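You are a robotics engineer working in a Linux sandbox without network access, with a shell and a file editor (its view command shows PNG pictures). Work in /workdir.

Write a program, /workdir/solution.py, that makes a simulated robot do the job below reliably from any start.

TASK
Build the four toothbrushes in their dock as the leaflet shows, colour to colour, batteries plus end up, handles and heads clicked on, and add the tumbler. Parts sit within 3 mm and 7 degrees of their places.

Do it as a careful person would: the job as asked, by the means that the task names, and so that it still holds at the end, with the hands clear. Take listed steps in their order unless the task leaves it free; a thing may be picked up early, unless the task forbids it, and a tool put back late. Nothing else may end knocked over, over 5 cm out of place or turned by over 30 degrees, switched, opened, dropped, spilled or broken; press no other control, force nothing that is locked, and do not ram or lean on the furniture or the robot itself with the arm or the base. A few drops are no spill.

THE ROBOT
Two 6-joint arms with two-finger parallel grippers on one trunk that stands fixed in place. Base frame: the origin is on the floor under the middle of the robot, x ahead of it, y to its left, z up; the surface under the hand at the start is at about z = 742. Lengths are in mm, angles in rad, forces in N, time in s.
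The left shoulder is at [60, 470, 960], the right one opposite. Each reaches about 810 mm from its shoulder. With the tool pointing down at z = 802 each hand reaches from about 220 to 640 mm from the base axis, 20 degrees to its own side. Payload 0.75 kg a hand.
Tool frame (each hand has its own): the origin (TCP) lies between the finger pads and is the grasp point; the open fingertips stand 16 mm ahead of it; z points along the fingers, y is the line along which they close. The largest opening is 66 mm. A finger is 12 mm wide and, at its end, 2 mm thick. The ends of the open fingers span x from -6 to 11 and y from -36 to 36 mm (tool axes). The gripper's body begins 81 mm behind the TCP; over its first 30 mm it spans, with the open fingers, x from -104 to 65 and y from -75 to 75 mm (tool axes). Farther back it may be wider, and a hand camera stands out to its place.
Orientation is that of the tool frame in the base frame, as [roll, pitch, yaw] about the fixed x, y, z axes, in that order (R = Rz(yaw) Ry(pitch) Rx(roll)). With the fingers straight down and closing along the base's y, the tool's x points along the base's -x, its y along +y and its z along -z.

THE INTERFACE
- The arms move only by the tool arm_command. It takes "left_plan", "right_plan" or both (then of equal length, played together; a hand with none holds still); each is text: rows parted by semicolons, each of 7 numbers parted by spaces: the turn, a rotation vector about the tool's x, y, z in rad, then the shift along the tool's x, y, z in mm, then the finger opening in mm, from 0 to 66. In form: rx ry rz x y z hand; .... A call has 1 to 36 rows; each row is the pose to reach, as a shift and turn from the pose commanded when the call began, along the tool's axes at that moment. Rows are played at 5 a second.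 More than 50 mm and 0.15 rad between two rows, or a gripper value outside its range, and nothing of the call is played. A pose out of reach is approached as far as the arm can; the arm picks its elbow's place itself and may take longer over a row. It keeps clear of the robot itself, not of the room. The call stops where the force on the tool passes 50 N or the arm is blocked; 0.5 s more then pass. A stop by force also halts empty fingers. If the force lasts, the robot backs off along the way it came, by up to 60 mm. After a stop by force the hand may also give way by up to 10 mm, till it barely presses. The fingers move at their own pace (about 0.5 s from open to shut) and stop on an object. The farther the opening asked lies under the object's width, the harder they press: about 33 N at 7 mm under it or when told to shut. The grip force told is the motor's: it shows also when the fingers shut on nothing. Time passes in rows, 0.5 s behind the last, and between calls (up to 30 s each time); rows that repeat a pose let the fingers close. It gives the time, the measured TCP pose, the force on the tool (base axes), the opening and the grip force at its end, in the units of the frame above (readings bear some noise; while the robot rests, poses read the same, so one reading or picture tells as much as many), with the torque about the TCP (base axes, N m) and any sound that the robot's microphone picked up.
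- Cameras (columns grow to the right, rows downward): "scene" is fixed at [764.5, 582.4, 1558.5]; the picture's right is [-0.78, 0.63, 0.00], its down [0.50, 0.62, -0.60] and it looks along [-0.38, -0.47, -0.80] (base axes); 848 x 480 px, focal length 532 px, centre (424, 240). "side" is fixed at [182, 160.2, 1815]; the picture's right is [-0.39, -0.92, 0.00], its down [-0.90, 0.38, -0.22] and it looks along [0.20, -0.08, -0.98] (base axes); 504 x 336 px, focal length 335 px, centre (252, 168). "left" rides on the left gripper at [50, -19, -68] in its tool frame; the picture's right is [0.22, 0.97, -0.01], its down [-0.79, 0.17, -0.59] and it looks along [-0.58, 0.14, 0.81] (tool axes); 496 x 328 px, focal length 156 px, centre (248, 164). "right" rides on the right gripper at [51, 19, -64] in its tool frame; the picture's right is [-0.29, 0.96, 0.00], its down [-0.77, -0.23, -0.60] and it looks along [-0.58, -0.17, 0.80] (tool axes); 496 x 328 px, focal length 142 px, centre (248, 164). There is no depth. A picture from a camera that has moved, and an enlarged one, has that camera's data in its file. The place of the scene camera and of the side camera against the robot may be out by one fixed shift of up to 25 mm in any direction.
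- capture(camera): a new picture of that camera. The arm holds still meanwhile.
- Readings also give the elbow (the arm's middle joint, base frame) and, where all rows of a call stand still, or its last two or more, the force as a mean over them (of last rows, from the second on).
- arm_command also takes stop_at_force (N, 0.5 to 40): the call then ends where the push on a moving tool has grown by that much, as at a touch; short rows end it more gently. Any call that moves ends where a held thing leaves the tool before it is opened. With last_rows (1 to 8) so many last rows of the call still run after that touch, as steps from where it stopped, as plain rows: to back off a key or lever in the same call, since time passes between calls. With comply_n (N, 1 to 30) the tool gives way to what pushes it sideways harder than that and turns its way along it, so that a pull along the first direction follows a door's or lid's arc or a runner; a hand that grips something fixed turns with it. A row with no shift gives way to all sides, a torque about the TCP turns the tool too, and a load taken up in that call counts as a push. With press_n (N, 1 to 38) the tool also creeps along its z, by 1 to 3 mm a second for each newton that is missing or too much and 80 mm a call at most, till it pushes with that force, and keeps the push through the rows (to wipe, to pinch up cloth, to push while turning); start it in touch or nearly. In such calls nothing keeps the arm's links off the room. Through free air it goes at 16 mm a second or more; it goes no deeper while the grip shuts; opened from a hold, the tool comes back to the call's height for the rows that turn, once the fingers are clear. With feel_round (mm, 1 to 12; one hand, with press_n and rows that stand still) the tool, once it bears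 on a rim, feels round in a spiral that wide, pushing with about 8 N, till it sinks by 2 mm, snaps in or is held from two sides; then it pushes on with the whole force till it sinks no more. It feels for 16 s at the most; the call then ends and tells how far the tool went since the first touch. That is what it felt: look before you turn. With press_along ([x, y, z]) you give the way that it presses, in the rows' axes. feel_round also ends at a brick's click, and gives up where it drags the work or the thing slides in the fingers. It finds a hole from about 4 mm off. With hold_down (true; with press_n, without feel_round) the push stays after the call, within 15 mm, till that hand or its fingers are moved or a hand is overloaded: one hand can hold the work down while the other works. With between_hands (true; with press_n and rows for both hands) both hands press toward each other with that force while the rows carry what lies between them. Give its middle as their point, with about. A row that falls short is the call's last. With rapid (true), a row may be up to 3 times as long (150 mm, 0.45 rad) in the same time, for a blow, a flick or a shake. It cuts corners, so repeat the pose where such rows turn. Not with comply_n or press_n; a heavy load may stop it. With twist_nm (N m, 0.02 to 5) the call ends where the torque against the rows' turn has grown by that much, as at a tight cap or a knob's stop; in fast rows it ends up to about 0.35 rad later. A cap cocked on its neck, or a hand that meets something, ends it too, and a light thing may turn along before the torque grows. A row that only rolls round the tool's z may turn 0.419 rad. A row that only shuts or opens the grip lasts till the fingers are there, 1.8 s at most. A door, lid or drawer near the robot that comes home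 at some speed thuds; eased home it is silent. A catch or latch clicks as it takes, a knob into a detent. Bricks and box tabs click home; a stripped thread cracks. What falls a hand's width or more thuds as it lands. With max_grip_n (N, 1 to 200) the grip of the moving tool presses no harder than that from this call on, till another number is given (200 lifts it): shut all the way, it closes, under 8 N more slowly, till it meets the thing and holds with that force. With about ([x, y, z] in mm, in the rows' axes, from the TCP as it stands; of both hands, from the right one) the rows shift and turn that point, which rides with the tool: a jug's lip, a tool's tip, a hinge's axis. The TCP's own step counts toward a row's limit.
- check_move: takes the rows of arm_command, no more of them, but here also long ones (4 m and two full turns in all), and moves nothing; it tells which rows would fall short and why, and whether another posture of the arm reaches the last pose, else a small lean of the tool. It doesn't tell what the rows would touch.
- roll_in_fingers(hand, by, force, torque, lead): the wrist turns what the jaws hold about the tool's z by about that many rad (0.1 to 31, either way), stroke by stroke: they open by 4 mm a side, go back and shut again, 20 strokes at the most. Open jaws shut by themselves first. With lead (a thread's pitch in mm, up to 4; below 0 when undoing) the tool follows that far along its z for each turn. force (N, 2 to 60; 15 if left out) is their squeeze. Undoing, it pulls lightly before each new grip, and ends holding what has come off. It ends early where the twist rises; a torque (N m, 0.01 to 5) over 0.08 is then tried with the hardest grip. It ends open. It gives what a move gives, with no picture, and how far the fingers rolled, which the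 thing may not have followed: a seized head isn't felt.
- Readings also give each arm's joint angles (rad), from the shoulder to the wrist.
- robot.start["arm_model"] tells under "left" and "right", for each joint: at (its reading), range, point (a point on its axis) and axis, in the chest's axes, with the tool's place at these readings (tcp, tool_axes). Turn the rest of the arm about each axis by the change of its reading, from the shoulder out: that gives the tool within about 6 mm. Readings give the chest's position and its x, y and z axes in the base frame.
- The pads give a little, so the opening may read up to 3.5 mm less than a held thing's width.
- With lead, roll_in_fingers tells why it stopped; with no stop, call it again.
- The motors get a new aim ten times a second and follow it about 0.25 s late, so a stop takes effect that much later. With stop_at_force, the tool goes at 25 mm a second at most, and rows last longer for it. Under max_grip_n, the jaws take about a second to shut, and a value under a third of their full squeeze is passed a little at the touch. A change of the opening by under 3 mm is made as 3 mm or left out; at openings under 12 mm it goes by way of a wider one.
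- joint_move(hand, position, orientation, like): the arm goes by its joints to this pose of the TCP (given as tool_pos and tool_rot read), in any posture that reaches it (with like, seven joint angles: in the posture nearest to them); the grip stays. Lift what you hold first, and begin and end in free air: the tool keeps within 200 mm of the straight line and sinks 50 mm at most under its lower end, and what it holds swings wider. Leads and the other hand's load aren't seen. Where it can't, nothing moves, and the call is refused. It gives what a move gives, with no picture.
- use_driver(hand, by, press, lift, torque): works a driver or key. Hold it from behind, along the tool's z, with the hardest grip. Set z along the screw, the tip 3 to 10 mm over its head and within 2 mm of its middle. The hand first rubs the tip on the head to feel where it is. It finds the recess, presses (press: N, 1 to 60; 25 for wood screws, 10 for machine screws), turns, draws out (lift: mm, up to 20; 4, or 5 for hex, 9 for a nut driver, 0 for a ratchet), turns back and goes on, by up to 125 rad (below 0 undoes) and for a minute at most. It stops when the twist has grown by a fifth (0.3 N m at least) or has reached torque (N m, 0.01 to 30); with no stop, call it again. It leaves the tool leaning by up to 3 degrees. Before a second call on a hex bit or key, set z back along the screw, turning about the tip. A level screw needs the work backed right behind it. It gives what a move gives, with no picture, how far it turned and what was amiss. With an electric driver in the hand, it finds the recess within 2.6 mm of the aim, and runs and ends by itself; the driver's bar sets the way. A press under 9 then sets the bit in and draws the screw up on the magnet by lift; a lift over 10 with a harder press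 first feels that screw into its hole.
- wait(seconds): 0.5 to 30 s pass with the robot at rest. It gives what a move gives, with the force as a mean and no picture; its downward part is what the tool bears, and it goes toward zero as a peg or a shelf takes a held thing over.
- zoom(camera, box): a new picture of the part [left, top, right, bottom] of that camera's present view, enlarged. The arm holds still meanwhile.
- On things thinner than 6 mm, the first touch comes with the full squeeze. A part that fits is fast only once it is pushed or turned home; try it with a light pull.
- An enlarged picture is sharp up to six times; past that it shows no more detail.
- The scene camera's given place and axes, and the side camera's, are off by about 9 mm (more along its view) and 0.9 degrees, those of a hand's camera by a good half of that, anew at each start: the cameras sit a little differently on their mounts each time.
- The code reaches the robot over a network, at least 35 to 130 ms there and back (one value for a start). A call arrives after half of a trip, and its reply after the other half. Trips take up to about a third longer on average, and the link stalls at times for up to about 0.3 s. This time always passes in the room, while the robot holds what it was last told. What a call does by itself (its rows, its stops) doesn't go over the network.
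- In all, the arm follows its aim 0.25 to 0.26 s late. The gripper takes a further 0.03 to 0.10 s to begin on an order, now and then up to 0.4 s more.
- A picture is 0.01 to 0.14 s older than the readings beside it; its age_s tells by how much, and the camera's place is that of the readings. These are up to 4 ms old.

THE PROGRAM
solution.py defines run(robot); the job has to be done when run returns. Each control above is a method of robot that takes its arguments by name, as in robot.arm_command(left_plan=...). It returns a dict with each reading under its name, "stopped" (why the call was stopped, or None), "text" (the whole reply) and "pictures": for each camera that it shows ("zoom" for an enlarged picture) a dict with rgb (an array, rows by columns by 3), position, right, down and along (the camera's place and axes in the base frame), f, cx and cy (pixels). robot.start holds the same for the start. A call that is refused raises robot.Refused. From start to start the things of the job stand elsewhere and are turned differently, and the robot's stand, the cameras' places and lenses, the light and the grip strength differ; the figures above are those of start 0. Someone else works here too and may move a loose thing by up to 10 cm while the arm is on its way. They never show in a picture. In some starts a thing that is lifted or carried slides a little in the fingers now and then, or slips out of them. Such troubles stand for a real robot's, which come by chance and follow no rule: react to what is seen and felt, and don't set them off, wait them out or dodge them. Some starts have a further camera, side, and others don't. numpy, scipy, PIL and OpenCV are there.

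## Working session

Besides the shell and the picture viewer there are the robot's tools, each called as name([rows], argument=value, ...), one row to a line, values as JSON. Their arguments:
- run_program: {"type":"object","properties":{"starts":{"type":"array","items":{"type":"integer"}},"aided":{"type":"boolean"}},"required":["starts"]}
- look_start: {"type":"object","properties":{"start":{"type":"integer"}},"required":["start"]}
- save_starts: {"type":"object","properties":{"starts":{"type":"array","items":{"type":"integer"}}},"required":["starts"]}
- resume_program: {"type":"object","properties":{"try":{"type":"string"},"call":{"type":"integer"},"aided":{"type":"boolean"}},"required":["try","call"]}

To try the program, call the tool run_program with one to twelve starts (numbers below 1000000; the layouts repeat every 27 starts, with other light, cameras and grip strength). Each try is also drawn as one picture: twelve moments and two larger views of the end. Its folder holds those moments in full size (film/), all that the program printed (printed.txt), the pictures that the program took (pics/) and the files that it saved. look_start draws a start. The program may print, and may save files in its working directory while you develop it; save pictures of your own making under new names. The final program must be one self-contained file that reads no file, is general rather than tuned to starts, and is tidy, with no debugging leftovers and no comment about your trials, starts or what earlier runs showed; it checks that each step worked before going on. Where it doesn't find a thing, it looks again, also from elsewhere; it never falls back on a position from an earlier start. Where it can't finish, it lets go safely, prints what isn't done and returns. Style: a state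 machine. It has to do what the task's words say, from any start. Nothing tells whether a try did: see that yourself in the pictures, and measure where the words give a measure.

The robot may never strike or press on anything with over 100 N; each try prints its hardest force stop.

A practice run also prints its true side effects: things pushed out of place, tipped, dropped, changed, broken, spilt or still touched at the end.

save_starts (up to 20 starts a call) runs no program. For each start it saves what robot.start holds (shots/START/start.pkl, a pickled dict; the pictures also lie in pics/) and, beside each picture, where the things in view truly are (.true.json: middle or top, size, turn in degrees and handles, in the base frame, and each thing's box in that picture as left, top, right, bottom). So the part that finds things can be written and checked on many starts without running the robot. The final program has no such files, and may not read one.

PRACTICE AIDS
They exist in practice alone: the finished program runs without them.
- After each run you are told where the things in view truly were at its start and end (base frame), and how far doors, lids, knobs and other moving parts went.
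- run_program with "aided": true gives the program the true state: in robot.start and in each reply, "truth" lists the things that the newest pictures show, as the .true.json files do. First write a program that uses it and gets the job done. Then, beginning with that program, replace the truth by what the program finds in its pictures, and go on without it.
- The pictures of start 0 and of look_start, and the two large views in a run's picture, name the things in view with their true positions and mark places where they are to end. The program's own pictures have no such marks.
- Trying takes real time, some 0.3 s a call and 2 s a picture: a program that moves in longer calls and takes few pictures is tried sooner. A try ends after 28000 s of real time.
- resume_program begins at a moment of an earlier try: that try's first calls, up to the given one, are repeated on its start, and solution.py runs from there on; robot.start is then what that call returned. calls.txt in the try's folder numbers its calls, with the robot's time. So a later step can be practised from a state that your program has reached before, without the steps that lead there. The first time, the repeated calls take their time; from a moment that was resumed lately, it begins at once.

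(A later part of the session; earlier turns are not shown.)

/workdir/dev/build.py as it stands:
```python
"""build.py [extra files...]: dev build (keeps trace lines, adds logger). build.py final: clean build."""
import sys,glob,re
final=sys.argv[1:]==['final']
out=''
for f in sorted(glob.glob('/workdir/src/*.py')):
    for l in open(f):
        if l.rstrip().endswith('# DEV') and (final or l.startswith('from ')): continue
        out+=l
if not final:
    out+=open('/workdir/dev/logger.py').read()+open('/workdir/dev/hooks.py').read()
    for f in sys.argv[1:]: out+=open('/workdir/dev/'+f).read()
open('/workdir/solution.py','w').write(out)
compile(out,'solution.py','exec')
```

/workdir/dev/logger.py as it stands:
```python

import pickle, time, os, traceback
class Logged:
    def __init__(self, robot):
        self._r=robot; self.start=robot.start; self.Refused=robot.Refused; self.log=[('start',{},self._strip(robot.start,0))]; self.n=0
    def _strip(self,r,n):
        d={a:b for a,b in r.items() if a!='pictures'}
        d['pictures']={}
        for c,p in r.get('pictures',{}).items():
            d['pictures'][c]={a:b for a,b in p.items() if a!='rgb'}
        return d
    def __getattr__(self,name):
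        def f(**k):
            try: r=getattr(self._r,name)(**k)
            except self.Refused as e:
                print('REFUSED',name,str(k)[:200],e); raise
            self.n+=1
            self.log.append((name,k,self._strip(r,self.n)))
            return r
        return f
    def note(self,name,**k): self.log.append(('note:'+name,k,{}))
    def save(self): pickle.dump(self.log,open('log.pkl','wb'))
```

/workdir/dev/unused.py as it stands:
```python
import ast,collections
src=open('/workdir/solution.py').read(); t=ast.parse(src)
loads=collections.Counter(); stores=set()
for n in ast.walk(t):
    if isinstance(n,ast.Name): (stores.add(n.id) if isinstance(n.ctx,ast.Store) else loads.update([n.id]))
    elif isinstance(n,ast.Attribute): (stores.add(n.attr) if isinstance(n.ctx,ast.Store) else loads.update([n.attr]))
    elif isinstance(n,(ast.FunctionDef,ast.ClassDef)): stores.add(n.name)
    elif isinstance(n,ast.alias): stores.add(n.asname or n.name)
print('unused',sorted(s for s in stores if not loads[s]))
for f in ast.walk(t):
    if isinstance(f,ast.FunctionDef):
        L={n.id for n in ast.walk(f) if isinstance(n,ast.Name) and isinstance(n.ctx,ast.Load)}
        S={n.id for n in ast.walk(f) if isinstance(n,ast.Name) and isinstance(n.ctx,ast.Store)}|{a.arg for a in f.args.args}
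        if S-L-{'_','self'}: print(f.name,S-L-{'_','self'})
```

```bash
cd /workdir && cat src/f_find.py
```

```text
from e_room import *  # DEV


# ----------------------------------------------------------------------------
# Finding things: the dock, the arms' errors, the leaflet and the loose parts
# ----------------------------------------------------------------------------

TILE = 160.0  # the table is searched in squares of this size
SURE = 0.66
WOOD = 0.52  # wood looks at most this orange
TURNS = np.arange(8) * np.pi / 4


def patches(view, distance, materials):
    """Patches of colour in a view as (strength, material, pixel), the strongest first."""
    size = max(3.5 * view.f / distance, 1.0)
    tints = np.array([cv2.GaussianBlur(affinity(view.rgb, m), (0, 0), size / 3) for m in range(YELLOW + 1)])
    found = []
    for material in materials:
        if material == BLACK:
            amount = -0.5 * colour_features(view.rgb)[2] - 0.5 * tints[:YELLOW].max(0)
        else:
            amount = np.maximum(tints[material], 0) * (tints[material] >= tints[:YELLOW].max(0))
        amount = np.where(view.free > 0, amount, np.median(amount[view.free > 0]))
        width = size * (3 if material == TEAL else 1)
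        around = cv2.blur(amount, (int(20 * width) | 1,) * 2)
        smooth = cv2.GaussianBlur(amount, (0, 0), width)
        peaks = smooth == ndimage.maximum_filter(smooth, int(6 * width) | 1)
        peaks &= smooth > around + {ORANGE: 0.13, BLACK: 0.2}.get(material, 0.05)
        if material == ORANGE:
            peaks &= amount > WOOD
        for v, u in np.argwhere(peaks & (view.free > 0)):
            first = np.maximum((v - int(8 * width), u - int(8 * width)), 0)
            window = smooth[first[0]:v + int(8 * width), first[1]:u + int(8 * width)]
            regions = ndimage.label(window > 0.7 * smooth[v, u] + 0.3 * around[v, u])[0]
            middle = first + np.argwhere(regions == regions[v - first[0], u - first[1]]).mean(0)
            found.append((float(smooth[v, u] - around[v, u]), material, middle[::-1]))
    return sorted(found, key=lambda patch: -patch[0])


def spot_dock(view, table):
    """The dock, from four patches of different colours in an even row; None if there is none."""
    found = patches(view, (view.eye[2] - table) * 1.1, range(4))
    if len(found) < 4:
        return None
    colours = np.array([material for _, material, _ in found])
    points = view.at_height([pixel for _, _, pixel in found], table + 28)
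    rows = []
    for i, j in np.argwhere(colours[:, None] < colours):
        length = np.linalg.norm(points[j] - points[i])
        if 120 < length < 205 and max(points[i, 0], points[j, 0]) < 720:
            inner = [c for c in range(4) if c not in colours[[i, j]]]
            for order in (inner, inner[::-1]):
                miss = max(np.linalg.norm(points[colours == c] - points[i] - (points[j] - points[i]) * k / 3,
                                          axis=1).min(initial=FAR) for k, c in zip((1, 2), order))
                rows.append((miss, i, j, (colours[i], *order, colours[j])))
    best, best_share = None, 0.62
    for miss, i, j, order in sorted(row for row in rows if row[0] < 30)[:6]:
        for first, last, way in ((i, j, 1), (j, i, -1)):
            along = unit(points[last] - points[first])
            middle = (points[first] + points[last]) / 2 + 32 * along - 28 * UP
            dock = Dock(order[::way], 0.97, pose(axis_rot(2, math.atan2(along[1], along[0])), middle))
            for _ in range(2):
                fit = Fit([view], dock.model, dock.T, spread(0.1 * view.depth(middle), 5), search=20)
                dock.T = fit.T
            if fit.share > best_share and fit.count > 60:
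                ratio = (view.eye[2] - table) / (view.eye[2] - fit.T[2, 3])
                best, best_share = Dock(dock.colours, dock.scale * ratio, pose(
                    axis_rot(2, heading_of(fit.T)), view.eye + ratio * (fit.T[:3, 3] - view.eye))), fit.share
    return best


class Calibration:
    """Works out the arms' errors, their cameras' colour casts and the dock's pose and size."""

    ARM_SPREAD = np.array([0.03] * 3 + [0.06] * 3 + [8, 8, 8, 0.008, 0.008, 0.001] + [1] * 3 + [0.007] * 3)
    SPREAD = np.r_[ARM_SPREAD, ARM_SPREAD, 60, 60, 30, 0.3, 0.2]

    def __init__(self, room):
        self.room, self.first = room, room.dock
        self.sightings = {arm: [] for arm in room.arms}
        self.x = np.zeros(len(self.SPREAD))
        self.right_way_round = 0  # how many more edges speak for the dock than for its reverse

    def sight(self, arm):
        """Look at the dock from where the hand is; tells whether it was seen well."""
        dock, rough = self.room.dock, len(self.sightings[arm]) < 3
        view = arm.look(dock.corners(), 45 if rough else 15)
        eye = apply(inverse(dock.T), view.eye)
        fit = Fit([view], dock.model, dock.T, spread(20, 5, about=eye), search=50 if rough else 20)
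        for _ in range(2):
            fit = Fit([view], dock.model, fit.T, spread(20, 5, about=eye))
        rival = Dock(dock.colours, dock.scale, fit.T).reversed()
        self.right_way_round += fit.count - Fit([view], rival.model, rival.T, spread(2, 0.5)).count
        trace("sight", fit.share, fit.count, self.right_way_round)  # DEV
        if fit.share < 0.66 or fit.count < 120:
            return False
        plate = np.array([(x, y, PLATE[2]) for x in range(-140, 141, 10) for y in (-35, 35)]) * dock.scale
        pixels = view.project(apply(fit.T, plate))
        rgb = view.colours(pixels[view.shows(pixels)][None])[0] + 1.0
        arm.balance = arm.balance * (PLATE_GREY / np.median(rgb / rgb[:, 1:2], axis=0)) ** 0.3
        noise = 4 * np.linalg.inv(fit.information) + np.linalg.inv(spread(0.4, 0.1, about=eye))
        self.sightings[arm].append((arm.q, inverse(view.T) @ fit.T, dock.scale,
                                    np.linalg.cholesky(np.linalg.inv(noise)).T))
        self.x = least_squares(self.misses, self.x, loss="soft_l1", f_scale=2.0, max_nfev=8).x
        self.room.dock = Dock(dock.colours, *self.assume(self.x))
        self.room.table = self.room.dock.T[2, 3]
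        return True

    def assume(self, x):
        values = x * self.SPREAD
        for arm, errors in zip(self.room.arms, values[:36].reshape(2, 18)):
            arm.set_errors(errors)
        return (self.first.scale * math.exp(values[40]),
                shifted(self.first.T, values[36:39]) @ pose(axis_rot(2, values[39])))

    def misses(self, x):
        scale, T = self.assume(x)
        misses = [x]
        for arm, sightings in self.sightings.items():
            if sightings:
                q, seen, assumed, weight = (np.array(column) for column in zip(*sightings))
                seen[:, :3, 3] *= scale / assumed[:, None]
                miss = twist_between(seen, inverse(arm.tool_at(q) @ arm.mount) @ T)
                misses.append((weight @ miss[..., None]).ravel())
        return np.concatenate(misses)

    def measure(self, arm, wanted=9):
        """View the dock from postures that differ as much as they can."""
        room = self.room
        room.engage(arm)
        tried = [arm.q]
        while len(self.sightings[arm]) < wanted and len(tried) <= 2 * wanted:
            q, cost = room.viewpoints(arm, room.dock.T[:3, 3], (190, 330), (42, 90), but=[room.dock])
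            if not len(q):
                break
            apart = np.linalg.norm((q[:, None] - tried) * (2, 3, 2, 1, 1.5, 0.5), axis=2).min(1)
            tried.append(q[np.argmax(apart - 0.5 * cost - 0.3 * np.linalg.norm(q - arm.q, axis=1))])
            room.travel(arm, tried[-1])
            self.sight(arm)
        return len(self.sightings[arm]) >= wanted - 3


def stereo_points(first, second):
    """Points in space, from corners that can be followed from one view into another."""
    a, b = (np.clip(view.rgb.mean(2) * 110 / view.rgb.mean(), 0, 255).astype(np.uint8)
            for view in (first, second))
    corners = cv2.goodFeaturesToTrack(a, 700, 0.02, 5, mask=cv2.erode(first.free, np.ones((13, 13))))
    if corners is None:
        return np.zeros((0, 3))
    corners = corners[:, 0]
    u = first.rays(corners)
    guess = second.project(first.eye + 420 * u).astype(np.float32)
    moved, followed, error = cv2.calcOpticalFlowPyrLK(a, b, corners, guess, winSize=(13, 13), maxLevel=2,
                                                      flags=cv2.OPTFLOW_USE_INITIAL_FLOW)
    v, baseline = second.rays(moved), second.eye - first.eye
    normal = np.cross(u, v)
    distance = (np.cross(baseline, v) * normal).sum(1) / np.maximum((normal ** 2).sum(1), 1e-12)
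    good = (followed[:, 0] > 0) & (error[:, 0] < 12) & second.shows(moved) & (distance > 100)
    return (first.eye + distance[:, None] * u)[good & (np.abs(unit(normal) @ baseline) < 2.5)]


def fit_leaflet(points, table, random):
    """The leaflet as a box behind the leaning plane that most of the points lie in."""
    points = points[(points[:, 2] > table + 15) & (points[:, 2] < table + 330) & (points[:, 0] < 1100)]
    if len(points) < 40:
        return None
    trios = points[random.integers(len(points), size=(600, 3))]
    normals = unit(np.cross(trios[:, 1] - trios[:, 0], trios[:, 2] - trios[:, 0]))
    within = np.abs(normals @ points.T - (normals * trios[:, 0]).sum(1)[:, None]) < 7
    within &= ((np.abs(normals[:, 2]) > 0.2) & (np.abs(normals[:, 2]) < 0.85))[:, None]
    face = points[within[within.sum(1).argmax()]]
    face = face[(np.linalg.norm(face[:, None] - face, axis=2) < 45).sum(1) > 5]
    if len(face) < 40:
        return None
    middle = face.mean(0)
    behind = np.linalg.svd(face - middle, full_matrices=False)[2][2]
    behind *= -np.sign(behind[2])
    along = unit(np.cross(behind, UP))
    upward = np.cross(along, behind)
    T = pose(np.c_[along, behind, upward], middle - upward * (middle[2] - table) / upward[2])
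    local = apply(inverse(T), face)
    return T, (local[:, 0].min() - 22, -4, -100), (local[:, 0].max() + 22, 200, local[:, 2].max() + 25)


def find_leaflet(room):
    points = [np.zeros((0, 3))]
    for arm in sorted(room.arms, key=lambda arm: -np.abs(arm.q - PARKED).max()):
        target = np.array([720, 0.3 * arm.kin.shoulder[1] + 50, room.table + 110])
        if room.view_from(arm, target, (380, 450), (25, 40), (-0.4, 0.4)):
            region = target + box_corners((0, -330, -130), (0, 330, 190))
            first = arm.look(region)
            arm.glide(shifted(arm.tool, (0, 0.1 * arm.kin.shoulder[1], 0)), 12.0)
            points.append(stereo_points(first, arm.look(region)))
    room.leaflet = fit_leaflet(np.vstack(points), room.table, room.random)


def likeness(fit, model, others):
    """The least share of any of a fitted model's materials that looks as it should."""
    view = fit.edges[0].view
    outline = view.project(apply(fit.T, fit.edges[0].points))
    pixels = np.stack(np.meshgrid(*np.linspace(outline.min(0), outline.max(0), 26).T), -1).reshape(-1, 2)
    pixels = pixels[view.shows(pixels)]
    if not len(pixels):
        return 0.0
    _, material, shade, index = cast(view.eye, view.rays(pixels), placed(model, fit.T) + others)
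    rgb = view.colours(pixels[None])[0]
    a, b, light = colour_features(rgb)
    light -= np.median(colour_features(view.rgb[::4, ::4][view.free[::4, ::4] > 0])[2])
    tints = np.array([affinity(rgb, m) for m in range(YELLOW + 1)])
    right = {m: (tints[m] > 0.14) & (tints[m] > 0.75 * tints[:YELLOW].max(0)) for m in range(YELLOW + 1)}
    right[ORANGE] &= tints[ORANGE] > WOOD
    right[WHITE] = (np.hypot(a, b) < 0.25) & (light > -0.6)
    right[BLACK] = (np.hypot(a, b) < 0.15 - 0.5 * light) & (light < -0.4)
    own = (index >= 0) & (index < len(model)) & ((shade >= 0) | (material == TEAL))
    shares = [right[m][own & (material == m)].mean() for m in right if (own & (material == m)).sum() >= 8]
    return float(min(shares, default=0.0))


def resting_prior(part, T, shift, turn):
    """A loose part may be anywhere near, but it keeps its height and its tilt."""
    up = T[2, :3]
    across = unit(np.cross(up, (1, 0, 0) if up[2] > 0.9 else UP))
    roll, tilt = (0.7, 0.7) if up[2] > 0.9 else (20, 3) if part.kind == "head" else (2, 2)
    return spread((shift, shift, 2.0), (roll, tilt, turn), np.c_[np.cross(across, up), across, up], part.mark)


def grounded(room, part, T, eye):
    """A part's pose, brought nearer along the line of sight if it would reach into the table."""
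    mark = apply(T, part.mark)
    lowest = T[2, 3] if T[2, 2] > 0.9 else mark[2] - LYING[part.kind][0] * part.scale
    return shifted(T, (eye - mark) * max(room.table - lowest, 0.0) / (eye - mark)[2])


def certainty(room, fit, part, least):
    """How surely a fit has found a loose part, from 0 to 1; it should rest on at least so many edges."""
    if fit.count < least / 2 or room.overlap(part, fit.T) > 8:
        return 0.0
    return fit.share * min(1.0, likeness(fit, part.model, room.others(part)) / 0.55, fit.count / least)


def recognise(room, view, pixel, part, lying, floor):
    """How surely a patch in a view is this part, and the pose that it would have."""
    guesses = []
    for heading in np.linspace(0, 2 * np.pi, 36 if lying else 12 if part.kind == "head" else 1, False):
        for roll in (0, 1.57, 3.14, 4.71) if lying and part.kind == "head" else (0,):
            T = part.resting(lying, heading, room.table + floor * part.scale, roll)
            guesses.append(shifted(T, view.at_height(pixel, apply(T, part.mark)[2]) * (1, 1, 0)))

    def promise(T):
        edges = Edges(view, part.model, T, spacing=5.0)
        return edges.best_shift(T, 6 * edges.pixels_per_mm)[1] if len(edges.points) > 10 else 0.0

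    others = room.others(part)
    fits = [Fit([view], part.model, T, resting_prior(part, T, 12, 20), others, 8 + part.bulk[0, 3] / 2)
            for T in sorted(guesses, key=promise)[-3:]]
    return max(((certainty(room, fit, part, 22), fit.T) for fit in fits), key=lambda result: result[0])


def look_closely(room, arm, part, T, prior=None, known=False):
    """Fit a part in an enlarged view: how surely it is there (None if hidden), and its pose.

    Of a part whose pose is known well, a piece of its outline will do.
    """
    middles = part.spheres(T)[:, :3]
    view, others = arm.look(middles, part.bulk[:, 3].max() + 16), room.others(part)
    shown = view.shows(view.project(middles)) & (
        cast(view.eye, unit(middles - view.eye), others)[0] > np.linalg.norm(middles - view.eye, axis=1) - 30)
    if (shown.mean() < (0.25 if known else 0.7) or (part.kind == "head" and not shown[-1])
            or len(Edges(view, part.model, T, others).points) < 30):
        trace("  hidden", part, shown * 1)  # DEV
        return None, T
    guesses = [T @ pose(axis_rot(2, turn)) for turn in (TURNS if part.kind == "head" else (0.0,))]
    if T[2, 2] < 0.9 and not known:
        middle = apply(T, part.model[0][0].middle) * (1, 1, 0)
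        guesses.append(pose(axis_rot(2, np.pi), 2 * middle) @ T)
    fits = [Fit([view], part.model, G, resting_prior(part, G, 6, 20) if prior is None else prior, others, 12)
            for G in guesses]
    fit = max(fits, key=lambda fit: fit.share + 0.08 * (known and fit is fits[0]))
    trace("  close", part, fit.share, fit.count, certainty(room, fit, part, 55), fit.T[:3, 3] - T[:3, 3], np.degrees(heading_of(fit.T)))  # DEV
    return fit.share if known else certainty(room, fit, part, 55), grounded(room, part, fit.T, view.eye)


def see_dock(room, arm, *but):
    """The dock's pose as seen from where the hand is; None if it is not near where it was."""
    model, others = room.assembly(*but)
    view = arm.look(np.vstack([room.dock.corners(), room.dock.corners() + 60 * UP]), 15)
    fit = Fit([view], model, room.dock.T, spread((6, 6, 1.5), (0.3, 0.3, 3)), others, 15)
    trace("  see dock", fit.share, fit.count, twist_between(room.dock.T, fit.T) * [1, 1, 1, 57, 57, 57])  # DEV
    if fit.share < 0.55 or fit.count < 40:
        return None
    room.move_dock(fit.T)
    return fit.T


def find_dock_again(room, arm):
    """Look for the dock, with what is in it, within a hand's width of where it was."""
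    for _ in room.views_around(arm, room.dock.T[:3, 3], (260, 340), (45, 70), [room.dock]):
        if see_dock(room, arm) is not None:
            return
        model, others = room.assembly()
        view = arm.look(room.dock.corners(), 110)
        guesses = [room.dock.T @ pose(axis_rot(2, turn), (x, y, 0))
                   for x in (-70, 0, 70) for y in (-70, 0, 70) for turn in (-0.4, -0.2, 0, 0.2, 0.4)]
        prior = spread((40, 40, 1.5), (0.3, 0.3, 10))
        fits = [Fit([view], model, T, prior, others, 45) for T in guesses]
        fit = Fit([view], model, max(fits, key=lambda fit: fit.count).T, prior, others, 15)
        if fit.share > 0.6 and fit.count > 80:
            room.move_dock(fit.T)
            return
    raise Setback("the dock is not to be found")


def offset_from_home(room, arm, part):
    """The pose of a part as seen from its place in the dock; None if it does not show there."""
    seen = see_dock(room, arm, part)
    if seen is None:
        return None
    guess = seen @ part.home @ pose(axis_rot(2, heading_of(inverse(room.dock.T) @ part.T)))
    sure, T = look_closely(room, arm, part, guess, spread((1.2, 1.2, 5), (1.5, 1.5, 20)), known=True)
    if (sure or 0.0) < 0.6:
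        return None
    part.T = room.dock.T @ inverse(seen) @ T
    trace("  offset", part, twist_between(seen @ part.home, T) * [1, 1, 1, 57, 57, 57], part.clicked, true_offset(room, part))  # DEV
    return inverse(seen @ part.home) @ T


def attitudes(part, fallen):
    """The ways in which a part may rest: whether it lies, and the height of what it rests on."""
    usual = part.kind == "handle", RACK_TOP if part.kind == "head" else 0.0
    return sorted({usual, (False, 0.0), (True, 0.0), (True, 14.5)}) if fallen else [usual]


def explained(room, view, spot, colour):
    """Whether a patch of colour lies off the table or belongs to a known thing."""
    if spot[0] < PLATFORM[1][0] or room.behind_leaflet(view.eye, spot):
        return True
    fan = spot + 7 * np.array([(0, 0), (1, 0), (-1, 0), (0, 1), (0, -1)]) @ view.T[:3, :2].T
    material = cast(view.eye, unit(fan - view.eye), room.others())[1]
    return (material == colour).any() or (colour == BLACK and material[0] not in (GREY, UNKNOWN))


def scan(room, arm, centre, fallen):
    """Look for the missing parts around a point of the table; returns spots that need a better view."""
    view = arm.look(centre + box_corners((-TILE, -TILE, 0), (TILE, TILE, 100)) * 0.55)
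    colours = sorted({part.colour for part in room.missing()})
    doubtful = []
    for _, colour, pixel in patches(view, np.linalg.norm(centre - view.eye), colours):
        spot = view.at_height(pixel, room.table + 20)
        wanted = {part.kind: part for part in sorted(room.missing(), key=lambda part: -part.away_from(spot))
                  if part.colour == colour}
        if not wanted or np.abs(spot - centre).max() > 0.8 * TILE or explained(room, view, spot, colour):
            continue
        results = [(*recognise(room, view, pixel, part, *attitude), part)
                   for part in wanted.values() for attitude in attitudes(part, fallen)]
        trace("scan", colour, spot.round(), [(p.kind, round(c, 2)) for c, _, p in results])  # DEV
        results = [(*look_closely(room, arm, part, T), part)
                   for sure, T, part in sorted(results, key=lambda result: -result[0])[:3] if sure > 0.4]
        sure, T, part = max(results, key=lambda result: result[0] or 0.0, default=(0.0, None, None))
        if (sure or 0.0) > SURE:
            part.T = T
            part.last_seen = part.middle()
            room.finds.append(part.last_seen[:2])
            if T[2, 2] > 0.9 and T[2, 3] > room.table + 6:
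                room.uneven.append(T[:2, 3])
        elif any(sure is None or sure > 0.45 for sure, _, _ in results):
            doubtful.append(spot - 20 * UP)
    return doubtful


def check_neighbours(room, arm, part):
    """Bring what is known of the parts and the table around a part up to date."""
    for other in room.parts:
        if other is not part and other.T is not None and not other.in_dock:
            spot = other.middle()
            if np.linalg.norm(spot - part.middle()) < 110:
                sure, T = look_closely(room, arm, other, other.T, known=True)
                if sure is not None and sure < 0.35:
                    other.T = None
                    scan(room, arm, np.r_[spot[:2], room.table], True)
                elif sure is not None and sure > 0.8:
                    other.T = T
    room.map_table(arm.look())


def survey(room, near, wanted=None):
    """Go over the table piece by piece, from several sides, for one part or for all."""
    tiles = [(x, y, room.table) for x in 265 + TILE * np.arange(4) for y in TILE * np.arange(-3.5, 4)]
    tiles = np.vstack([np.r_[near[:2], room.table], tiles])
    if room.leaflet:
        tiles = tiles[box_distance(apply(inverse(room.leaflet[0]), tiles), *room.leaflet[1:]) > -45]
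    area = tiles[:, None] + [(x, y, 20) for x in TILE * np.linspace(-0.45, 0.45, 4)
                             for y in TILE * np.linspace(-0.45, 0.45, 4)]
    looks, bearings = np.zeros(len(tiles)), np.zeros(len(tiles))
    checked = [np.full(3, FAR)]

    def unfinished():
        return wanted.T is None if wanted else room.missing()

    room.searching = True
    while looks.min() < 3 and unfinished():
        distance = np.linalg.norm(tiles[:, :2] - near[:2], axis=1)
        k = np.argmin(np.where(looks < 3, distance + looks * (250 if wanted else FAR), np.inf))
        arm, least = room.nearest_arm(tiles[k]), looks[k]
        aside = 0.9 * (least > 0)
        looks[k] += 1
        if not room.view_from(arm, tiles[k], (220, 340), (36, 52) if least else (45, 62),
                              (bearings[k] + aside, bearings[k] + 2 * np.pi - aside)):
            continue
        wide = arm.look()
        sight = tiles - wide.eye
        good = ((wide.shows(wide.project(area)).mean(1) > 0.9) & (np.linalg.norm(sight, axis=1) < 440)
                & (np.abs(unit(sight)[:, 2] + 0.76) < 0.19) & (looks <= least))
        looks += good
        doubtful = []
        for j in [k, *np.flatnonzero(good)]:
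            bearings[j] = math.atan2(sight[j, 1], sight[j, 0])
            if unfinished():
                doubtful += scan(room, arm, tiles[j], bool(wanted) or least > 1)
        room.map_table(wide)
        for spot in doubtful:
            new = np.linalg.norm(checked - spot, axis=1).min() > 40 and room.to_things(spot[None]) > 0
            if new and unfinished():
                checked.append(spot)
                if room.view_from(arm, spot, (190, 300), (45, 62)):
                    scan(room, arm, spot, bool(wanted) or least > 1)
        if not wanted:
            lacking = {part.kind for part in room.missing()}
            fellows = [part.T[:3, 3] for part in room.parts if part.kind in lacking and part.T is not None]
            near = np.mean(fellows, 0) if fellows and looks.min() > 0 else tiles[k]
    room.searching = False
```

```bash
cd /workdir && python dev/build.py final && python dev/arity.py; python dev/unused.py; awk 'length>110' solution.py; grep -n "trace\|DEV\|truth" solution.py; head -30 solution.py; python dev/build.py
```

```text
bad? 56 eye
bad? 471 eye
bad? 479 eye
bad? 565 eye
bad? 589 eye
bad? 580 eye
bad? 1046 eye
bad? 1048 eye
bad? 747 eye
undefined low top
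undefined high top
undefined x top
undefined y top
undefined z top
checked
unused ['GREEN', 'PURPLE', '_', '__init__', '__str__']
"""Builds four toothbrushes in their dock and adds the tumbler.

The hand cameras find the dock, which also serves to measure the arms' errors and the size of
the set. Each loose part is found by fitting its shape to the edges in a picture. It is then
taken, seen again in the fingers, felt into its place, pushed home and checked from the side.
The order is the leaflet's: barrels, batteries, handles, heads, tumbler.
The states of the job are the methods of `Job`, at the end of this file.
"""

import copy
import math
import re
from collections import namedtuple
from contextlib import suppress

import cv2
import numpy as np
from scipy import ndimage
from scipy.optimize import least_squares
from scipy.spatial import ConvexHull, KDTree
from scipy.spatial.transform import Rotation

# ----------------------------------------------------------------------------
# Geometry and arm kinematics (mm, rad; poses are 4 x 4 matrices)
# ----------------------------------------------------------------------------

UP = np.array([0.0, 0.0, 1.0])
JOINTS = [0, 1, 3, 4, 5, 6]  # the third of the seven readings is no joint
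```

run_program(starts=[18,16,17,22,25,14,19,23], aided=true)

```text
start 18: the program ran to its end; ended at 1069 s after 753 calls; force stops 0; side effects: none; picture: runs/024_start18/film.png
truly, at the start (base frame, mm): toothbrush dock middle [400.0, -54.0, 749.0], turned -103.0 degrees; orange battery barrel middle [510.0, 3.0, 754.0], turned 151.0 degrees; battery middle [620.0, 151.0, 757.0], turned -91.0 degrees; green battery barrel middle [612.0, 392.0, 754.0], turned -131.0 degrees; battery middle [497.0, 268.0, 757.0], turned 13.0 degrees; purple battery barrel middle [662.0, 193.0, 754.0], turned -82.0 degrees; battery middle [347.0, 358.0, 757.0], turned -173.0 degrees; blue battery barrel middle [474.0, 393.0, 754.0], turned -146.0 degrees; battery middle [495.0, -57.0, 757.0], turned -6.0 degrees; rinsing tumbler middle [484.0, -117.0, 769.0], turned 51.0 degrees; orange motor handle middle [429.0, -528.0, 745.0], turned -23.0 degrees; orange brush head middle [294.0, -410.0, 779.0], turned -139.0 degrees; green motor handle middle [444.0, -404.0, 745.0], turned -160.0 degrees; green brush head middle [328.0, -377.0, 779.0], turned -129.0 degrees; purple motor handle middle [571.0, 56.0, 745.0], turned 174.0 degrees; purple brush head middle [314.0, -339.0, 779.0], turned -88.0 degrees
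truly, at the end (base frame, mm): toothbrush dock middle [400.0, -54.0, 749.0], turned -103.0 degrees; orange battery barrel middle [423.0, 46.0, 769.0], turned 114.0 degrees; battery middle [391.0, -96.0, 779.0], turned -171.0 degrees; green battery barrel middle [412.0, -1.0, 769.0], turned -168.0 degrees; battery middle [412.0, -1.0, 779.0], turned -26.0 degrees; purple battery barrel middle [401.0, -49.0, 769.0], turned -122.0 degrees; battery middle [423.0, 46.0, 779.0], turned 58.0 degrees; blue battery barrel middle [391.0, -97.0, 769.0], turned 101.0 degrees; battery middle [401.0, -49.0, 779.0], turned -14.0 degrees; rinsing tumbler middle [378.0, -151.0, 784.0], turned 85.0 degrees; orange motor handle middle [423.0, 46.0, 827.0], turned 179.0 degrees; orange brush head middle [421.0, 47.0, 889.0], turned -102.0 degrees; green motor handle middle [412.0, -1.0, 827.0], turned 179.0 degrees; green brush head middle [410.0, -1.0, 889.0], turned -102.0 degrees; purple motor handle middle [401.0, -49.0, 827.0], turned 138.0 degrees; purple brush head middle [400.0, -49.0, 889.0], turned -104.0 degrees
All four toothbrushes and the tumbler are in the dock.

start 16: the program ran to its end; ended at 1234 s after 827 calls; force stops 0; side effects: none; picture: runs/024_start16/film.png
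truly, at the start (base frame, mm): toothbrush dock middle [436.0, 35.0, 756.0], turned -93.0 degrees; orange battery barrel middle [356.0, 54.0, 761.0], turned 164.0 degrees; battery middle [562.0, 149.0, 764.0], turned 4.0 degrees; green battery barrel middle [630.0, 88.0, 761.0], turned -113.0 degrees; battery middle [556.0, 407.0, 764.0], turned -41.0 degrees; purple battery barrel middle [603.0, 25.0, 761.0], turned 76.0 degrees; battery middle [354.0, 240.0, 764.0], turned 175.0 degrees; blue battery barrel middle [623.0, 179.0, 761.0], turned 173.0 degrees; battery middle [467.0, 399.0, 764.0], turned -6.0 degrees; rinsing tumbler middle [528.0, -105.0, 776.0], turned -13.0 degrees; orange motor handle middle [544.0, -284.0, 751.0], turned -27.0 degrees; orange brush head middle [241.0, -381.0, 786.0], turned -109.0 degrees; green motor handle middle [375.0, -175.0, 751.0], turned -129.0 degrees; green brush head middle [253.0, -258.0, 786.0], turned -87.0 degrees; purple motor handle middle [556.0, 18.0, 751.0], turned -13.0 degrees; purple brush head middle [259.0, -303.0, 786.0], turned -125.0 degrees
truly, at the end (base frame, mm): toothbrush dock middle [435.0, 37.0, 756.0], turned -93.0 degrees; orange battery barrel middle [441.0, 144.0, 777.0], turned 144.0 degrees; battery middle [435.0, 44.0, 787.0], turned -22.0 degrees; green battery barrel middle [438.0, 94.0, 777.0], turned 128.0 degrees; purple battery barrel middle [435.0, 43.0, 777.0], turned -4.0 degrees; battery middle [433.0, -8.0, 787.0], turned 92.0 degrees; blue battery barrel middle [433.0, -7.0, 777.0], turned 165.0 degrees; battery middle [438.0, 93.0, 787.0], turned -62.0 degrees; rinsing tumbler middle [429.0, -66.0, 792.0], turned 5.0 degrees; orange motor handle middle [441.0, 144.0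, 837.0], turned 91.0 degrees; orange brush head middle [439.0, 143.0, 901.0], turned -94.0 degrees; green motor handle middle [438.0, 94.0, 837.0], turned -158.0 degrees; green brush head middle [436.0, 94.0, 901.0], turned -94.0 degrees; purple motor handle middle [435.0, 43.0, 837.0], turned -135.0 degrees; purple brush head middle [433.0, 44.0, 901.0], turned -94.0 degrees; blue motor handle middle [433.0, -7.0, 837.0], turned -171.0 degrees
All four toothbrushes and the tumbler are in the dock.

start 17: the program ran to its end; ended at 1084 s after 750 calls; force stops 0; side effects: none; picture: runs/024_start17/film.png
truly, at the start (base frame, mm): toothbrush dock middle [353.0, -70.0, 750.0], turned 98.0 degrees; orange battery barrel middle [482.0, 56.0, 756.0], turned 22.0 degrees; battery middle [529.0, 120.0, 759.0], turned -62.0 degrees; green battery barrel middle [543.0, 228.0, 756.0], turned -173.0 degrees; battery middle [331.0, 313.0, 759.0], turned 9.0 degrees; purple battery barrel middle [308.0, 143.0, 756.0], turned -71.0 degrees; battery middle [532.0, -150.0, 759.0], turned 115.0 degrees; blue battery barrel middle [324.0, 362.0, 756.0], turned 65.0 degrees; battery middle [463.0, -59.0, 759.0], turned -68.0 degrees; rinsing tumbler middle [536.0, 329.0, 772.0], turned -140.0 degrees; orange motor handle middle [548.0, 8.0, 745.0], turned -156.0 degrees; orange brush head middle [230.0, -482.0, 782.0], turned -94.0 degrees; green motor handle middle [536.0, -356.0, 745.0], turned 164.0 degrees; green brush head middle [237.0, -390.0, 782.0], turned -94.0 degrees; purple motor handle middle [476.0, -211.0, 745.0], turned -163.0 degrees; purple brush head middle [233.0, -436.0, 782.0], turned -94.0 degrees
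truly, at the end (base frame, mm): toothbrush dock middle [353.0, -69.0, 750.0], turned 98.0 degrees; orange battery barrel middle [369.0, -187.0, 773.0], turned 132.0 degrees; green battery barrel middle [360.0, -131.0, 773.0], turned 108.0 degrees; purple battery barrel middle [354.0, -75.0, 773.0], turned 51.0 degrees; battery middle [346.0, -20.0, 785.0], turned 114.0 degrees; blue battery barrel middle [346.0, -20.0, 773.0], turned -92.0 degrees; battery middle [354.0, -75.0, 785.0], turned -56.0 degrees; rinsing tumbler middle [338.0, 45.0, 790.0], turned 169.0 degrees; orange motor handle middle [369.0, -187.0, 840.0], turned -50.0 degrees; orange brush head middle [371.0, -187.0, 911.0], turned 98.0 degrees; green motor handle middle [360.0, -131.0, 840.0], turned -42.0 degrees; green brush head middle [363.0, -131.0, 912.0], turned 96.0 degrees; purple motor handle middle [354.0, -75.0, 840.0], turned -35.0 degrees; purple brush head middle [356.0, -75.0, 912.0], turned 96.0 degrees; blue motor handle middle [346.0, -20.0, 840.0], turned -49.0 degrees; blue brush head middle [348.0, -20.0, 912.0], turned 98.0 degrees
All four toothbrushes and the tumbler are in the dock.

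start 22: the program ran to its end; ended at 1211 s after 842 calls; force stops 0; side effects: none; picture: runs/024_start22/film.png
truly, at the start (base frame, mm): toothbrush dock middle [438.0, 25.0, 754.0], turned -20.0 degrees; orange battery barrel middle [569.0, 186.0, 759.0], turned -177.0 degrees; battery middle [376.0, 200.0, 761.0], turned -49.0 degrees; green battery barrel middle [567.0, 399.0, 759.0], turned 106.0 degrees; battery middle [322.0, 330.0, 761.0], turned -148.0 degrees; purple battery barrel middle [292.0, 161.0, 759.0], turned -51.0 degrees; battery middle [279.0, 316.0, 761.0], turned 71.0 degrees; blue battery barrel middle [272.0, 414.0, 759.0], turned -148.0 degrees; battery middle [413.0, -132.0, 761.0], turned 2.0 degrees; rinsing tumbler middle [493.0, 126.0, 773.0], turned 136.0 degrees; orange motor handle middle [482.0, -496.0, 749.0], turned 132.0 degrees; orange brush head middle [302.0, -283.0, 783.0], turned -91.0 degrees; green motor handle middle [415.0, -311.0, 749.0], turned 100.0 degrees; green brush head middle [320.0, -236.0, 783.0], turned -123.0 degrees; purple motor handle middle [654.0, -347.0, 749.0], turned -110.0 degrees; purple brush head middle [319.0, -135.0, 783.0], turned -90.0 degrees
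truly, at the end (base frame, mm): toothbrush dock middle [438.0, 25.0, 754.0], turned -20.0 degrees; orange battery barrel middle [342.0, 59.0, 773.0], turned 167.0 degrees; green battery barrel middle [388.0, 42.0, 773.0], turned 85.0 degrees; battery middle [388.0, 43.0, 784.0], turned -60.0 degrees; purple battery barrel middle [433.0, 27.0, 773.0], turned 30.0 degrees; battery middle [342.0, 60.0, 784.0], turned -51.0 degrees; blue battery barrel middle [478.0, 10.0, 773.0], turned -87.0 degrees; rinsing tumbler middle [532.0, -8.0, 788.0], turned 57.0 degrees; orange motor handle middle [342.0, 59.0, 831.0], turned -165.0 degrees; orange brush head middle [342.0, 57.0, 892.0], turned -20.0 degrees; green motor handle middle [388.0, 42.0, 831.0], turned -143.0 degrees; green brush head middle [387.0, 41.0, 892.0], turned -21.0 degrees; purple motor handle middle [433.0, 27.0, 831.0], turned -157.0 degrees; purple brush head middle [432.0, 25.0, 892.0], turned -20.0 degrees; blue motor handle middle [478.0, 10.0, 831.0], turned -91.0 degrees; blue brush head middle [478.0, 9.0, 893.0], turned -22.0 degrees
Setback: the orange head sticks to its peg
Setback: the orange head sticks to its peg
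All four toothbrushes and the tumbler are in the dock.

start 25: the program ran to its end; ended at 1084 s after 758 calls; force stops 0; side effects: none; picture: runs/024_start25/film.png
truly, at the start (base frame, mm): toothbrush dock middle [409.0, -126.0, 750.0], turned -98.0 degrees; orange battery barrel middle [414.0, 278.0, 756.0], turned 116.0 degrees; battery middle [354.0, 318.0, 759.0], turned 50.0 degrees; green battery barrel middle [533.0, 39.0, 756.0], turned 25.0 degrees; battery middle [541.0, 267.0, 759.0], turned 88.0 degrees; purple battery barrel middle [642.0, 96.0, 756.0], turned 88.0 degrees; battery middle [507.0, 133.0, 759.0], turned -108.0 degrees; blue battery barrel middle [334.0, 91.0, 756.0], turned -137.0 degrees; battery middle [399.0, 128.0, 759.0], turned -157.0 degrees; rinsing tumbler middle [604.0, -91.0, 772.0], turned 33.0 degrees; orange motor handle middle [591.0, -360.0, 745.0], turned 153.0 degrees; orange brush head middle [260.0, -337.0, 783.0], turned -91.0 degrees; green motor handle middle [518.0, -163.0, 745.0], turned 66.0 degrees; green brush head middle [231.0, -432.0, 783.0], turned -110.0 degrees; purple motor handle middle [520.0, -469.0, 745.0], turned 35.0 degrees; purple brush head middle [256.0, -394.0, 783.0], turned -86.0 degrees
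truly, at the end (base frame, mm): toothbrush dock middle [409.0, -126.0, 750.0], turned -98.0 degrees; orange battery barrel middle [425.0, -13.0, 772.0], turned -156.0 degrees; battery middle [425.0, -13.0, 784.0], turned 142.0 degrees; green battery barrel middle [417.0, -67.0, 772.0], turned -6.0 degrees; battery middle [418.0, -67.0, 784.0], turned 112.0 degrees; purple battery barrel middle [411.0, -120.0, 772.0], turned 22.0 degrees; battery middle [411.0, -120.0, 784.0], turned -104.0 degrees; blue battery barrel middle [404.0, -173.0, 772.0], turned -123.0 degrees; battery middle [403.0, -173.0, 784.0], turned 68.0 degrees; rinsing tumbler middle [395.0, -236.0, 788.0], turned 105.0 degrees; orange motor handle middle [425.0, -13.0, 837.0], turned -176.0 degrees; orange brush head middle [423.0, -13.0, 905.0], turned -96.0 degrees; green motor handle middle [417.0, -67.0, 837.0], turned 167.0 degrees; green brush head middle [415.0, -67.0, 905.0], turned -96.0 degrees; purple motor handle middle [411.0, -120.0, 837.0], turned 153.0 degrees; purple brush head middle [409.0, -119.0, 905.0], turned -97.0 degrees
Setback: the orange barrel is no longer where it was
Setback: the orange barrel is not seen where it was
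All four toothbrushes and the tumbler are in the dock.

start 14: the program ran to its end; ended at 1232 s after 829 calls; force stops 1, the hardest at 58 N; side effects: none; picture: runs/024_start14/film.png
truly, at the start (base frame, mm): toothbrush dock middle [348.0, 173.0, 754.0], turned -79.0 degrees; orange battery barrel middle [184.0, 615.0, 759.0], turned -153.0 degrees; battery middle [388.0, 659.0, 762.0], turned -108.0 degrees; green battery barrel middle [571.0, 230.0, 759.0], turned -96.0 degrees; battery middle [282.0, 126.0, 762.0], turned -177.0 degrees; purple battery barrel middle [318.0, 560.0, 759.0], turned -32.0 degrees; battery middle [234.0, 199.0, 762.0], turned -139.0 degrees; blue battery barrel middle [492.0, 191.0, 759.0], turned -61.0 degrees; battery middle [369.0, 364.0, 762.0], turned 178.0 degrees; rinsing tumbler middle [444.0, 244.0, 775.0], turned -77.0 degrees; orange motor handle middle [489.0, -27.0, 748.0], turned -100.0 degrees; orange brush head middle [267.0, -100.0, 785.0], turned -66.0 degrees; green motor handle middle [454.0, -252.0, 748.0], turned 164.0 degrees; green brush head middle [263.0, -70.0, 785.0], turned -61.0 degrees; purple motor handle middle [385.0, -57.0, 748.0], turned -3.0 degrees; purple brush head middle [249.0, 8.0, 785.0], turned -40.0 degrees
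truly, at the end (base frame, mm): toothbrush dock middle [348.0, 173.0, 754.0], turned -79.0 degrees; orange battery barrel middle [327.0, 285.0, 776.0], turned -136.0 degrees; battery middle [327.0, 284.0, 787.0], turned -169.0 degrees; green battery barrel middle [337.0, 232.0, 776.0], turned -159.0 degrees; battery middle [348.0, 179.0, 787.0], turned -132.0 degrees; purple battery barrel middle [347.0, 179.0, 776.0], turned 96.0 degrees; battery middle [358.0, 125.0, 787.0], turned -41.0 degrees; blue battery barrel middle [358.0, 126.0, 776.0], turned 130.0 degrees; battery middle [337.0, 232.0, 787.0], turned 129.0 degrees; rinsing tumbler middle [370.0, 64.0, 792.0], turned 43.0 degrees; orange motor handle middle [327.0, 285.0, 840.0], turned 45.0 degrees; orange brush head middle [325.0, 284.0, 909.0], turned -80.0 degrees; green motor handle middle [337.0, 232.0, 840.0], turned -136.0 degrees; green brush head middle [335.0, 232.0, 909.0], turned -80.0 degrees; purple motor handle middle [347.0, 179.0, 840.0], turned -166.0 degrees; purple brush head middle [346.0, 179.0, 909.0], turned -81.0 degrees
Setback: the left arm stopped: stopped in row 7 (left hand): the force on the tool passed its limit at 58 N (the readings are from after the stop) (hand on the robot's body); the commanded pose is now the measured one
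Setback: the right arm stopped: stopped in row 5 (right hand): the held thing left the tool; the commanded pose is now the measured one
Setback: the left arm stopped: stopped in row 6 (left hand): the held thing left the tool; the commanded pose is now the measured one
All four toothbrushes and the tumbler are in the dock.

start 19: the program ran to its end; ended at 975 s after 679 calls; force stops 0; side effects: none; picture: runs/024_start19/film.png
truly, at the start (base frame, mm): toothbrush dock middle [399.0, -65.0, 764.0], turned -88.0 degrees; orange battery barrel middle [309.0, -162.0, 768.0], turned 75.0 degrees; battery middle [317.0, 218.0, 771.0], turned 29.0 degrees; green battery barrel middle [402.0, 350.0, 768.0], turned 20.0 degrees; battery middle [514.0, 54.0, 771.0], turned -39.0 degrees; purple battery barrel middle [238.0, 253.0, 768.0], turned -147.0 degrees; battery middle [525.0, 169.0, 771.0], turned 117.0 degrees; blue battery barrel middle [349.0, 317.0, 768.0], turned -138.0 degrees; battery middle [369.0, 404.0, 771.0], turned 100.0 degrees; rinsing tumbler middle [485.0, -17.0, 783.0], turned 163.0 degrees; orange motor handle middle [387.0, -402.0, 759.0], turned -13.0 degrees; orange brush head middle [247.0, -395.0, 794.0], turned -97.0 degrees; green motor handle middle [695.0, -357.0, 759.0], turned -120.0 degrees; green brush head middle [262.0, -442.0, 794.0], turned -49.0 degrees; purple motor handle middle [407.0, -523.0, 759.0], turned 142.0 degrees; purple brush head middle [235.0, -337.0, 794.0], turned -86.0 degrees
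truly, at the end (base frame, mm): toothbrush dock middle [398.0, -64.0, 764.0], turned -88.0 degrees; orange battery barrel middle [394.0, 39.0, 783.0], turned 177.0 degrees; green battery barrel middle [396.0, -10.0, 783.0], turned -92.0 degrees; purple battery barrel middle [398.0, -58.0, 783.0], turned -49.0 degrees; blue battery barrel middle [400.0, -108.0, 783.0], turned 157.0 degrees; battery middle [394.0, 39.0, 794.0], turned 32.0 degrees; rinsing tumbler middle [403.0, -165.0, 798.0], turned 175.0 degrees; orange motor handle middle [394.0, 39.0, 842.0], turned -174.0 degrees; orange brush head middle [392.0, 39.0, 904.0], turned -86.0 degrees; green motor handle middle [396.0, -10.0, 842.0], turned 178.0 degrees; green brush head middle [395.0, -10.0, 905.0], turned -87.0 degrees; purple motor handle middle [398.0, -58.0, 842.0], turned 162.0 degrees; purple brush head middle [396.0, -58.0, 904.0], turned -88.0 degrees; blue motor handle middle [400.0, -108.0, 842.0], turned -39.0 degrees; blue brush head middle [398.0, -108.0, 905.0], turned -87.0 degrees; peg board middle [255.0, -358.0, 761.0], turned -76.0 degrees
All four toothbrushes and the tumbler are in the dock.

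start 23: the program ran to its end; ended at 1219 s after 817 calls; force stops 0; side effects: none; picture: runs/024_start23/film.png
truly, at the start (base frame, mm): toothbrush dock middle [399.0, 80.0, 766.0], turned -93.0 degrees; orange battery barrel middle [236.0, 187.0, 771.0], turned 89.0 degrees; battery middle [522.0, 199.0, 774.0], turned 155.0 degrees; green battery barrel middle [345.0, 393.0, 771.0], turned -175.0 degrees; battery middle [233.0, 122.0, 774.0], turned -137.0 degrees; purple battery barrel middle [547.0, 448.0, 771.0], turned 93.0 degrees; battery middle [409.0, 316.0, 774.0], turned -85.0 degrees; blue battery barrel middle [554.0, 508.0, 771.0], turned 38.0 degrees; battery middle [288.0, 199.0, 774.0], turned -177.0 degrees; rinsing tumbler middle [538.0, 108.0, 786.0], turned 136.0 degrees; orange motor handle middle [347.0, -366.0, 761.0], turned -52.0 degrees; orange brush head middle [212.0, -219.0, 797.0], turned -102.0 degrees; green motor handle middle [464.0, -332.0, 761.0], turned 95.0 degrees; green brush head middle [240.0, -311.0, 797.0], turned -106.0 degrees; purple motor handle middle [466.0, -194.0, 761.0], turned -152.0 degrees; purple brush head middle [237.0, -260.0, 797.0], turned -79.0 degrees
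truly, at the end (base frame, mm): toothbrush dock middle [399.0, 80.0, 766.0], turned -93.0 degrees; orange battery barrel middle [405.0, 186.0, 786.0], turned -178.0 degrees; battery middle [396.0, 35.0, 797.0], turned 134.0 degrees; green battery barrel middle [402.0, 136.0, 786.0], turned -130.0 degrees; purple battery barrel middle [400.0, 86.0, 786.0], turned 35.0 degrees; battery middle [405.0, 186.0, 797.0], turned -162.0 degrees; blue battery barrel middle [397.0, 36.0, 786.0], turned -63.0 degrees; rinsing tumbler middle [393.0, -23.0, 801.0], turned -130.0 degrees; orange motor handle middle [405.0, 186.0, 846.0], turned -39.0 degrees; orange brush head middle [403.0, 186.0, 910.0], turned -94.0 degrees; green motor handle middle [402.0, 136.0, 846.0], turned -157.0 degrees; purple motor handle middle [400.0, 86.0, 846.0], turned -83.0 degrees; purple brush head middle [398.0, 86.0, 910.0], turned -92.0 degrees; blue motor handle middle [396.0, 36.0, 846.0], turned 173.0 degrees; blue brush head middle [395.0, 36.0, 910.0], turned -94.0 degrees; battery block middle [487.0, 378.0, 759.0], turned -92.0 degrees
Setback: the fingers did not close on the purple head
Setback: the purple head is not seen where it was
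All four toothbrushes and the tumbler are in the dock.
```

```bash
cd /workdir && grep -n "SETBACK" runs/024_start14/trace.txt; n=$(grep -n "SETBACK" runs/024_start14/trace.txt | head -1 | cut -d: -f1); sed -n "$((n-14)),$((n+30))p" runs/024_start14/trace.txt | cut -c1-220; cat dev/show.py; cat dev/tx.py
```

```text
184:[228] SETBACK the left arm stopped: stopped in row 7 (left hand): the force on the tool passed its limit at 58 N (the readings are from after the stop) (hand on the robot's body); the commanded pose is now the measured one
365:[469] SETBACK the right arm stopped: stopped in row 5 (right hand): the held thing left the tool; the commanded pose is now the measured one
392:[511] SETBACK the left arm stopped: stopped in row 6 (left hand): the held thing left the tool; the commanded pose is now the measured one
[208]   dock 0.92 149 [0.66 0.51 0.9 ]
[210]   settle 1 [-0.2   0.5  -0.14]
[211]   enter 0 [-0.67 -0.53 -6.42] [0.7 0.3 2.8]
[213]   down [-0.04 -0.46 -0.39] [ 0.6 -2.   2.8]
[215] STATE verify green barrel
[218]   see dock 0.94 381 [-0.08  0.09  0.2  -0.03  0.1  -0.04]
[219]   close green barrel 1.00 100 0.00 [ 0.14 -0.05  0.02] -63.00
[219]   offset green barrel [ 0.08  0.12  0.02 -0.58 -0.33 16.01] False [  0.    0.5   0.3   0.  -79. ]
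[219] STATE choose green barrel
[219] STATE locate orange barrel
[221]   close orange barrel 1.00 136 1.00 [ 1.3  -0.85  1.2 ] 18.59
[222] STATE take orange barrel
[222] plan orange barrel end 0 side 0 grip (1, 45) lateral 0.00 cost 6.64 4.50 direct 6.64
[226]   close orange barrel 0.97 136 0.97 [-0.02  0.61 -0.51] 15.70
[228] SETBACK the left arm stopped: stopped in row 7 (left hand): the force on the tool passed its limit at 58 N (the readings are from after the stop) (hand on the robot's body); the commanded pose is now the measured o
[228] STATE recover orange barrel
[233] STATE choose orange barrel
[233] STATE locate orange barrel
[235]   close orange barrel 0.97 132 0.97 [-0.3   1.31 -0.11] 20.08
[236] STATE take orange barrel
[236] plan orange barrel end 0 side 0 grip (1, 36) lateral -0.01 cost 8.08 6.21 direct 8.08
[239]   close orange barrel 0.97 134 0.97 [ 0.24 -0.46  0.  ] 18.53
[241]   settle 0 [-0.54 -0.95  0.1 ]
[242]   shut 25.50 26.72
[244]   inhand 0.98 102 0.98 [ 1.42 -0.75  0.82 -0.17 -0.37  0.05] 102 gap 25.50
[244] STATE seat orange barrel
[244]   carry 0.86
[248]   inhand 0.68 70 0.99 [-1.12  0.42 -0.6   0.35  2.15 -0.13] 113 gap 25.20
[250]   inhand 0.97 107 0.97 [ 0. -0. -0. -0. -0. -0.] 107 gap 25.20
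[251]   dock 0.90 277 [ 0.42 -0.06  0.2 ]
[252]   settle 0 [-0.01 -0.43  0.01]
[253]   enter 0 [-1.    0.15 -5.56] [0.5 0.3 2.6]
[255]   down [ 0.66 -0.04  0.18] [-5.2  2.5 10.8]
[257] STATE verify orange barrel
[260]   see dock 0.90 291 [ 0.23 -0.12  0.03 -0.14 -0.11  0.01]
[261]   close orange barrel 0.97 99 0.00 [0.3  0.01 0.23] 42.50
[261]   offset orange barrel [  0.05   0.29   0.23  -0.13   0.43 120.95] False [  0.1   0.8   0.3   0.  -58. ]
[261] STATE choose orange barrel
[261] STATE locate battery
[263]   close battery 0.97 131 0.97 [0.32 0.42 0.05] -25.31
[264]   close battery 0.88 121 0.88 [ 0.05  0.09 -0.26] 21.76
[265] STATE take battery
[265] plan battery end 0 side 0 grip (0, 12) lateral -0.01 cost 1.18 0.64 direct 1.18
[268]   close battery 0.91 128 0.91 [0.56 0.26 0.86] -27.32
[270]   settle 0 [0.51 1.01 0.21]
"""show.py run n n n: pictures by call number"""
from common import *
def pics(log):
    out={}; c=0
    for n,k,r in log[1:]:
        if n.startswith('note'): continue
        c+=1
        for p in r['pictures'].values(): out[c]=p
    return out
if __name__=='__main__':
    ims=[]
    for a in sys.argv[1:]:
        if 'start' in a: P=pics(load(a)); continue
        n=min(k for k in P if k>=int(a)); im=cv2.imread(P[n]['file']); cv2.putText(im,str(n),(5,20),0,.7,(255,255,255),2); ims.append(im)
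    grid(ims,min(4,len(ims)),'../v/a.png')
"""tx.py run from to: calls with gap/force"""
import re
from common import *
log=load(sys.argv[1]); c=0
for n,k,r in log[1:]:
    if n.startswith('note'): continue
    c+=1
    if int(sys.argv[2])<=c<=int(sys.argv[3]):
        s='left' if 'left' in str(k)[:30] else 'right'
        print(c,n,r.get('time'),s,'rows',str(k).count(';')+1,r.get(s+'_tool_pos'),'gap',r.get(s+'_finger_gap'),'grip',r.get(s+'_grasp_force'),'F',r.get(s+'_ft_force'),r.get('stopped'),re.findall('heard.*',r['text']))
```

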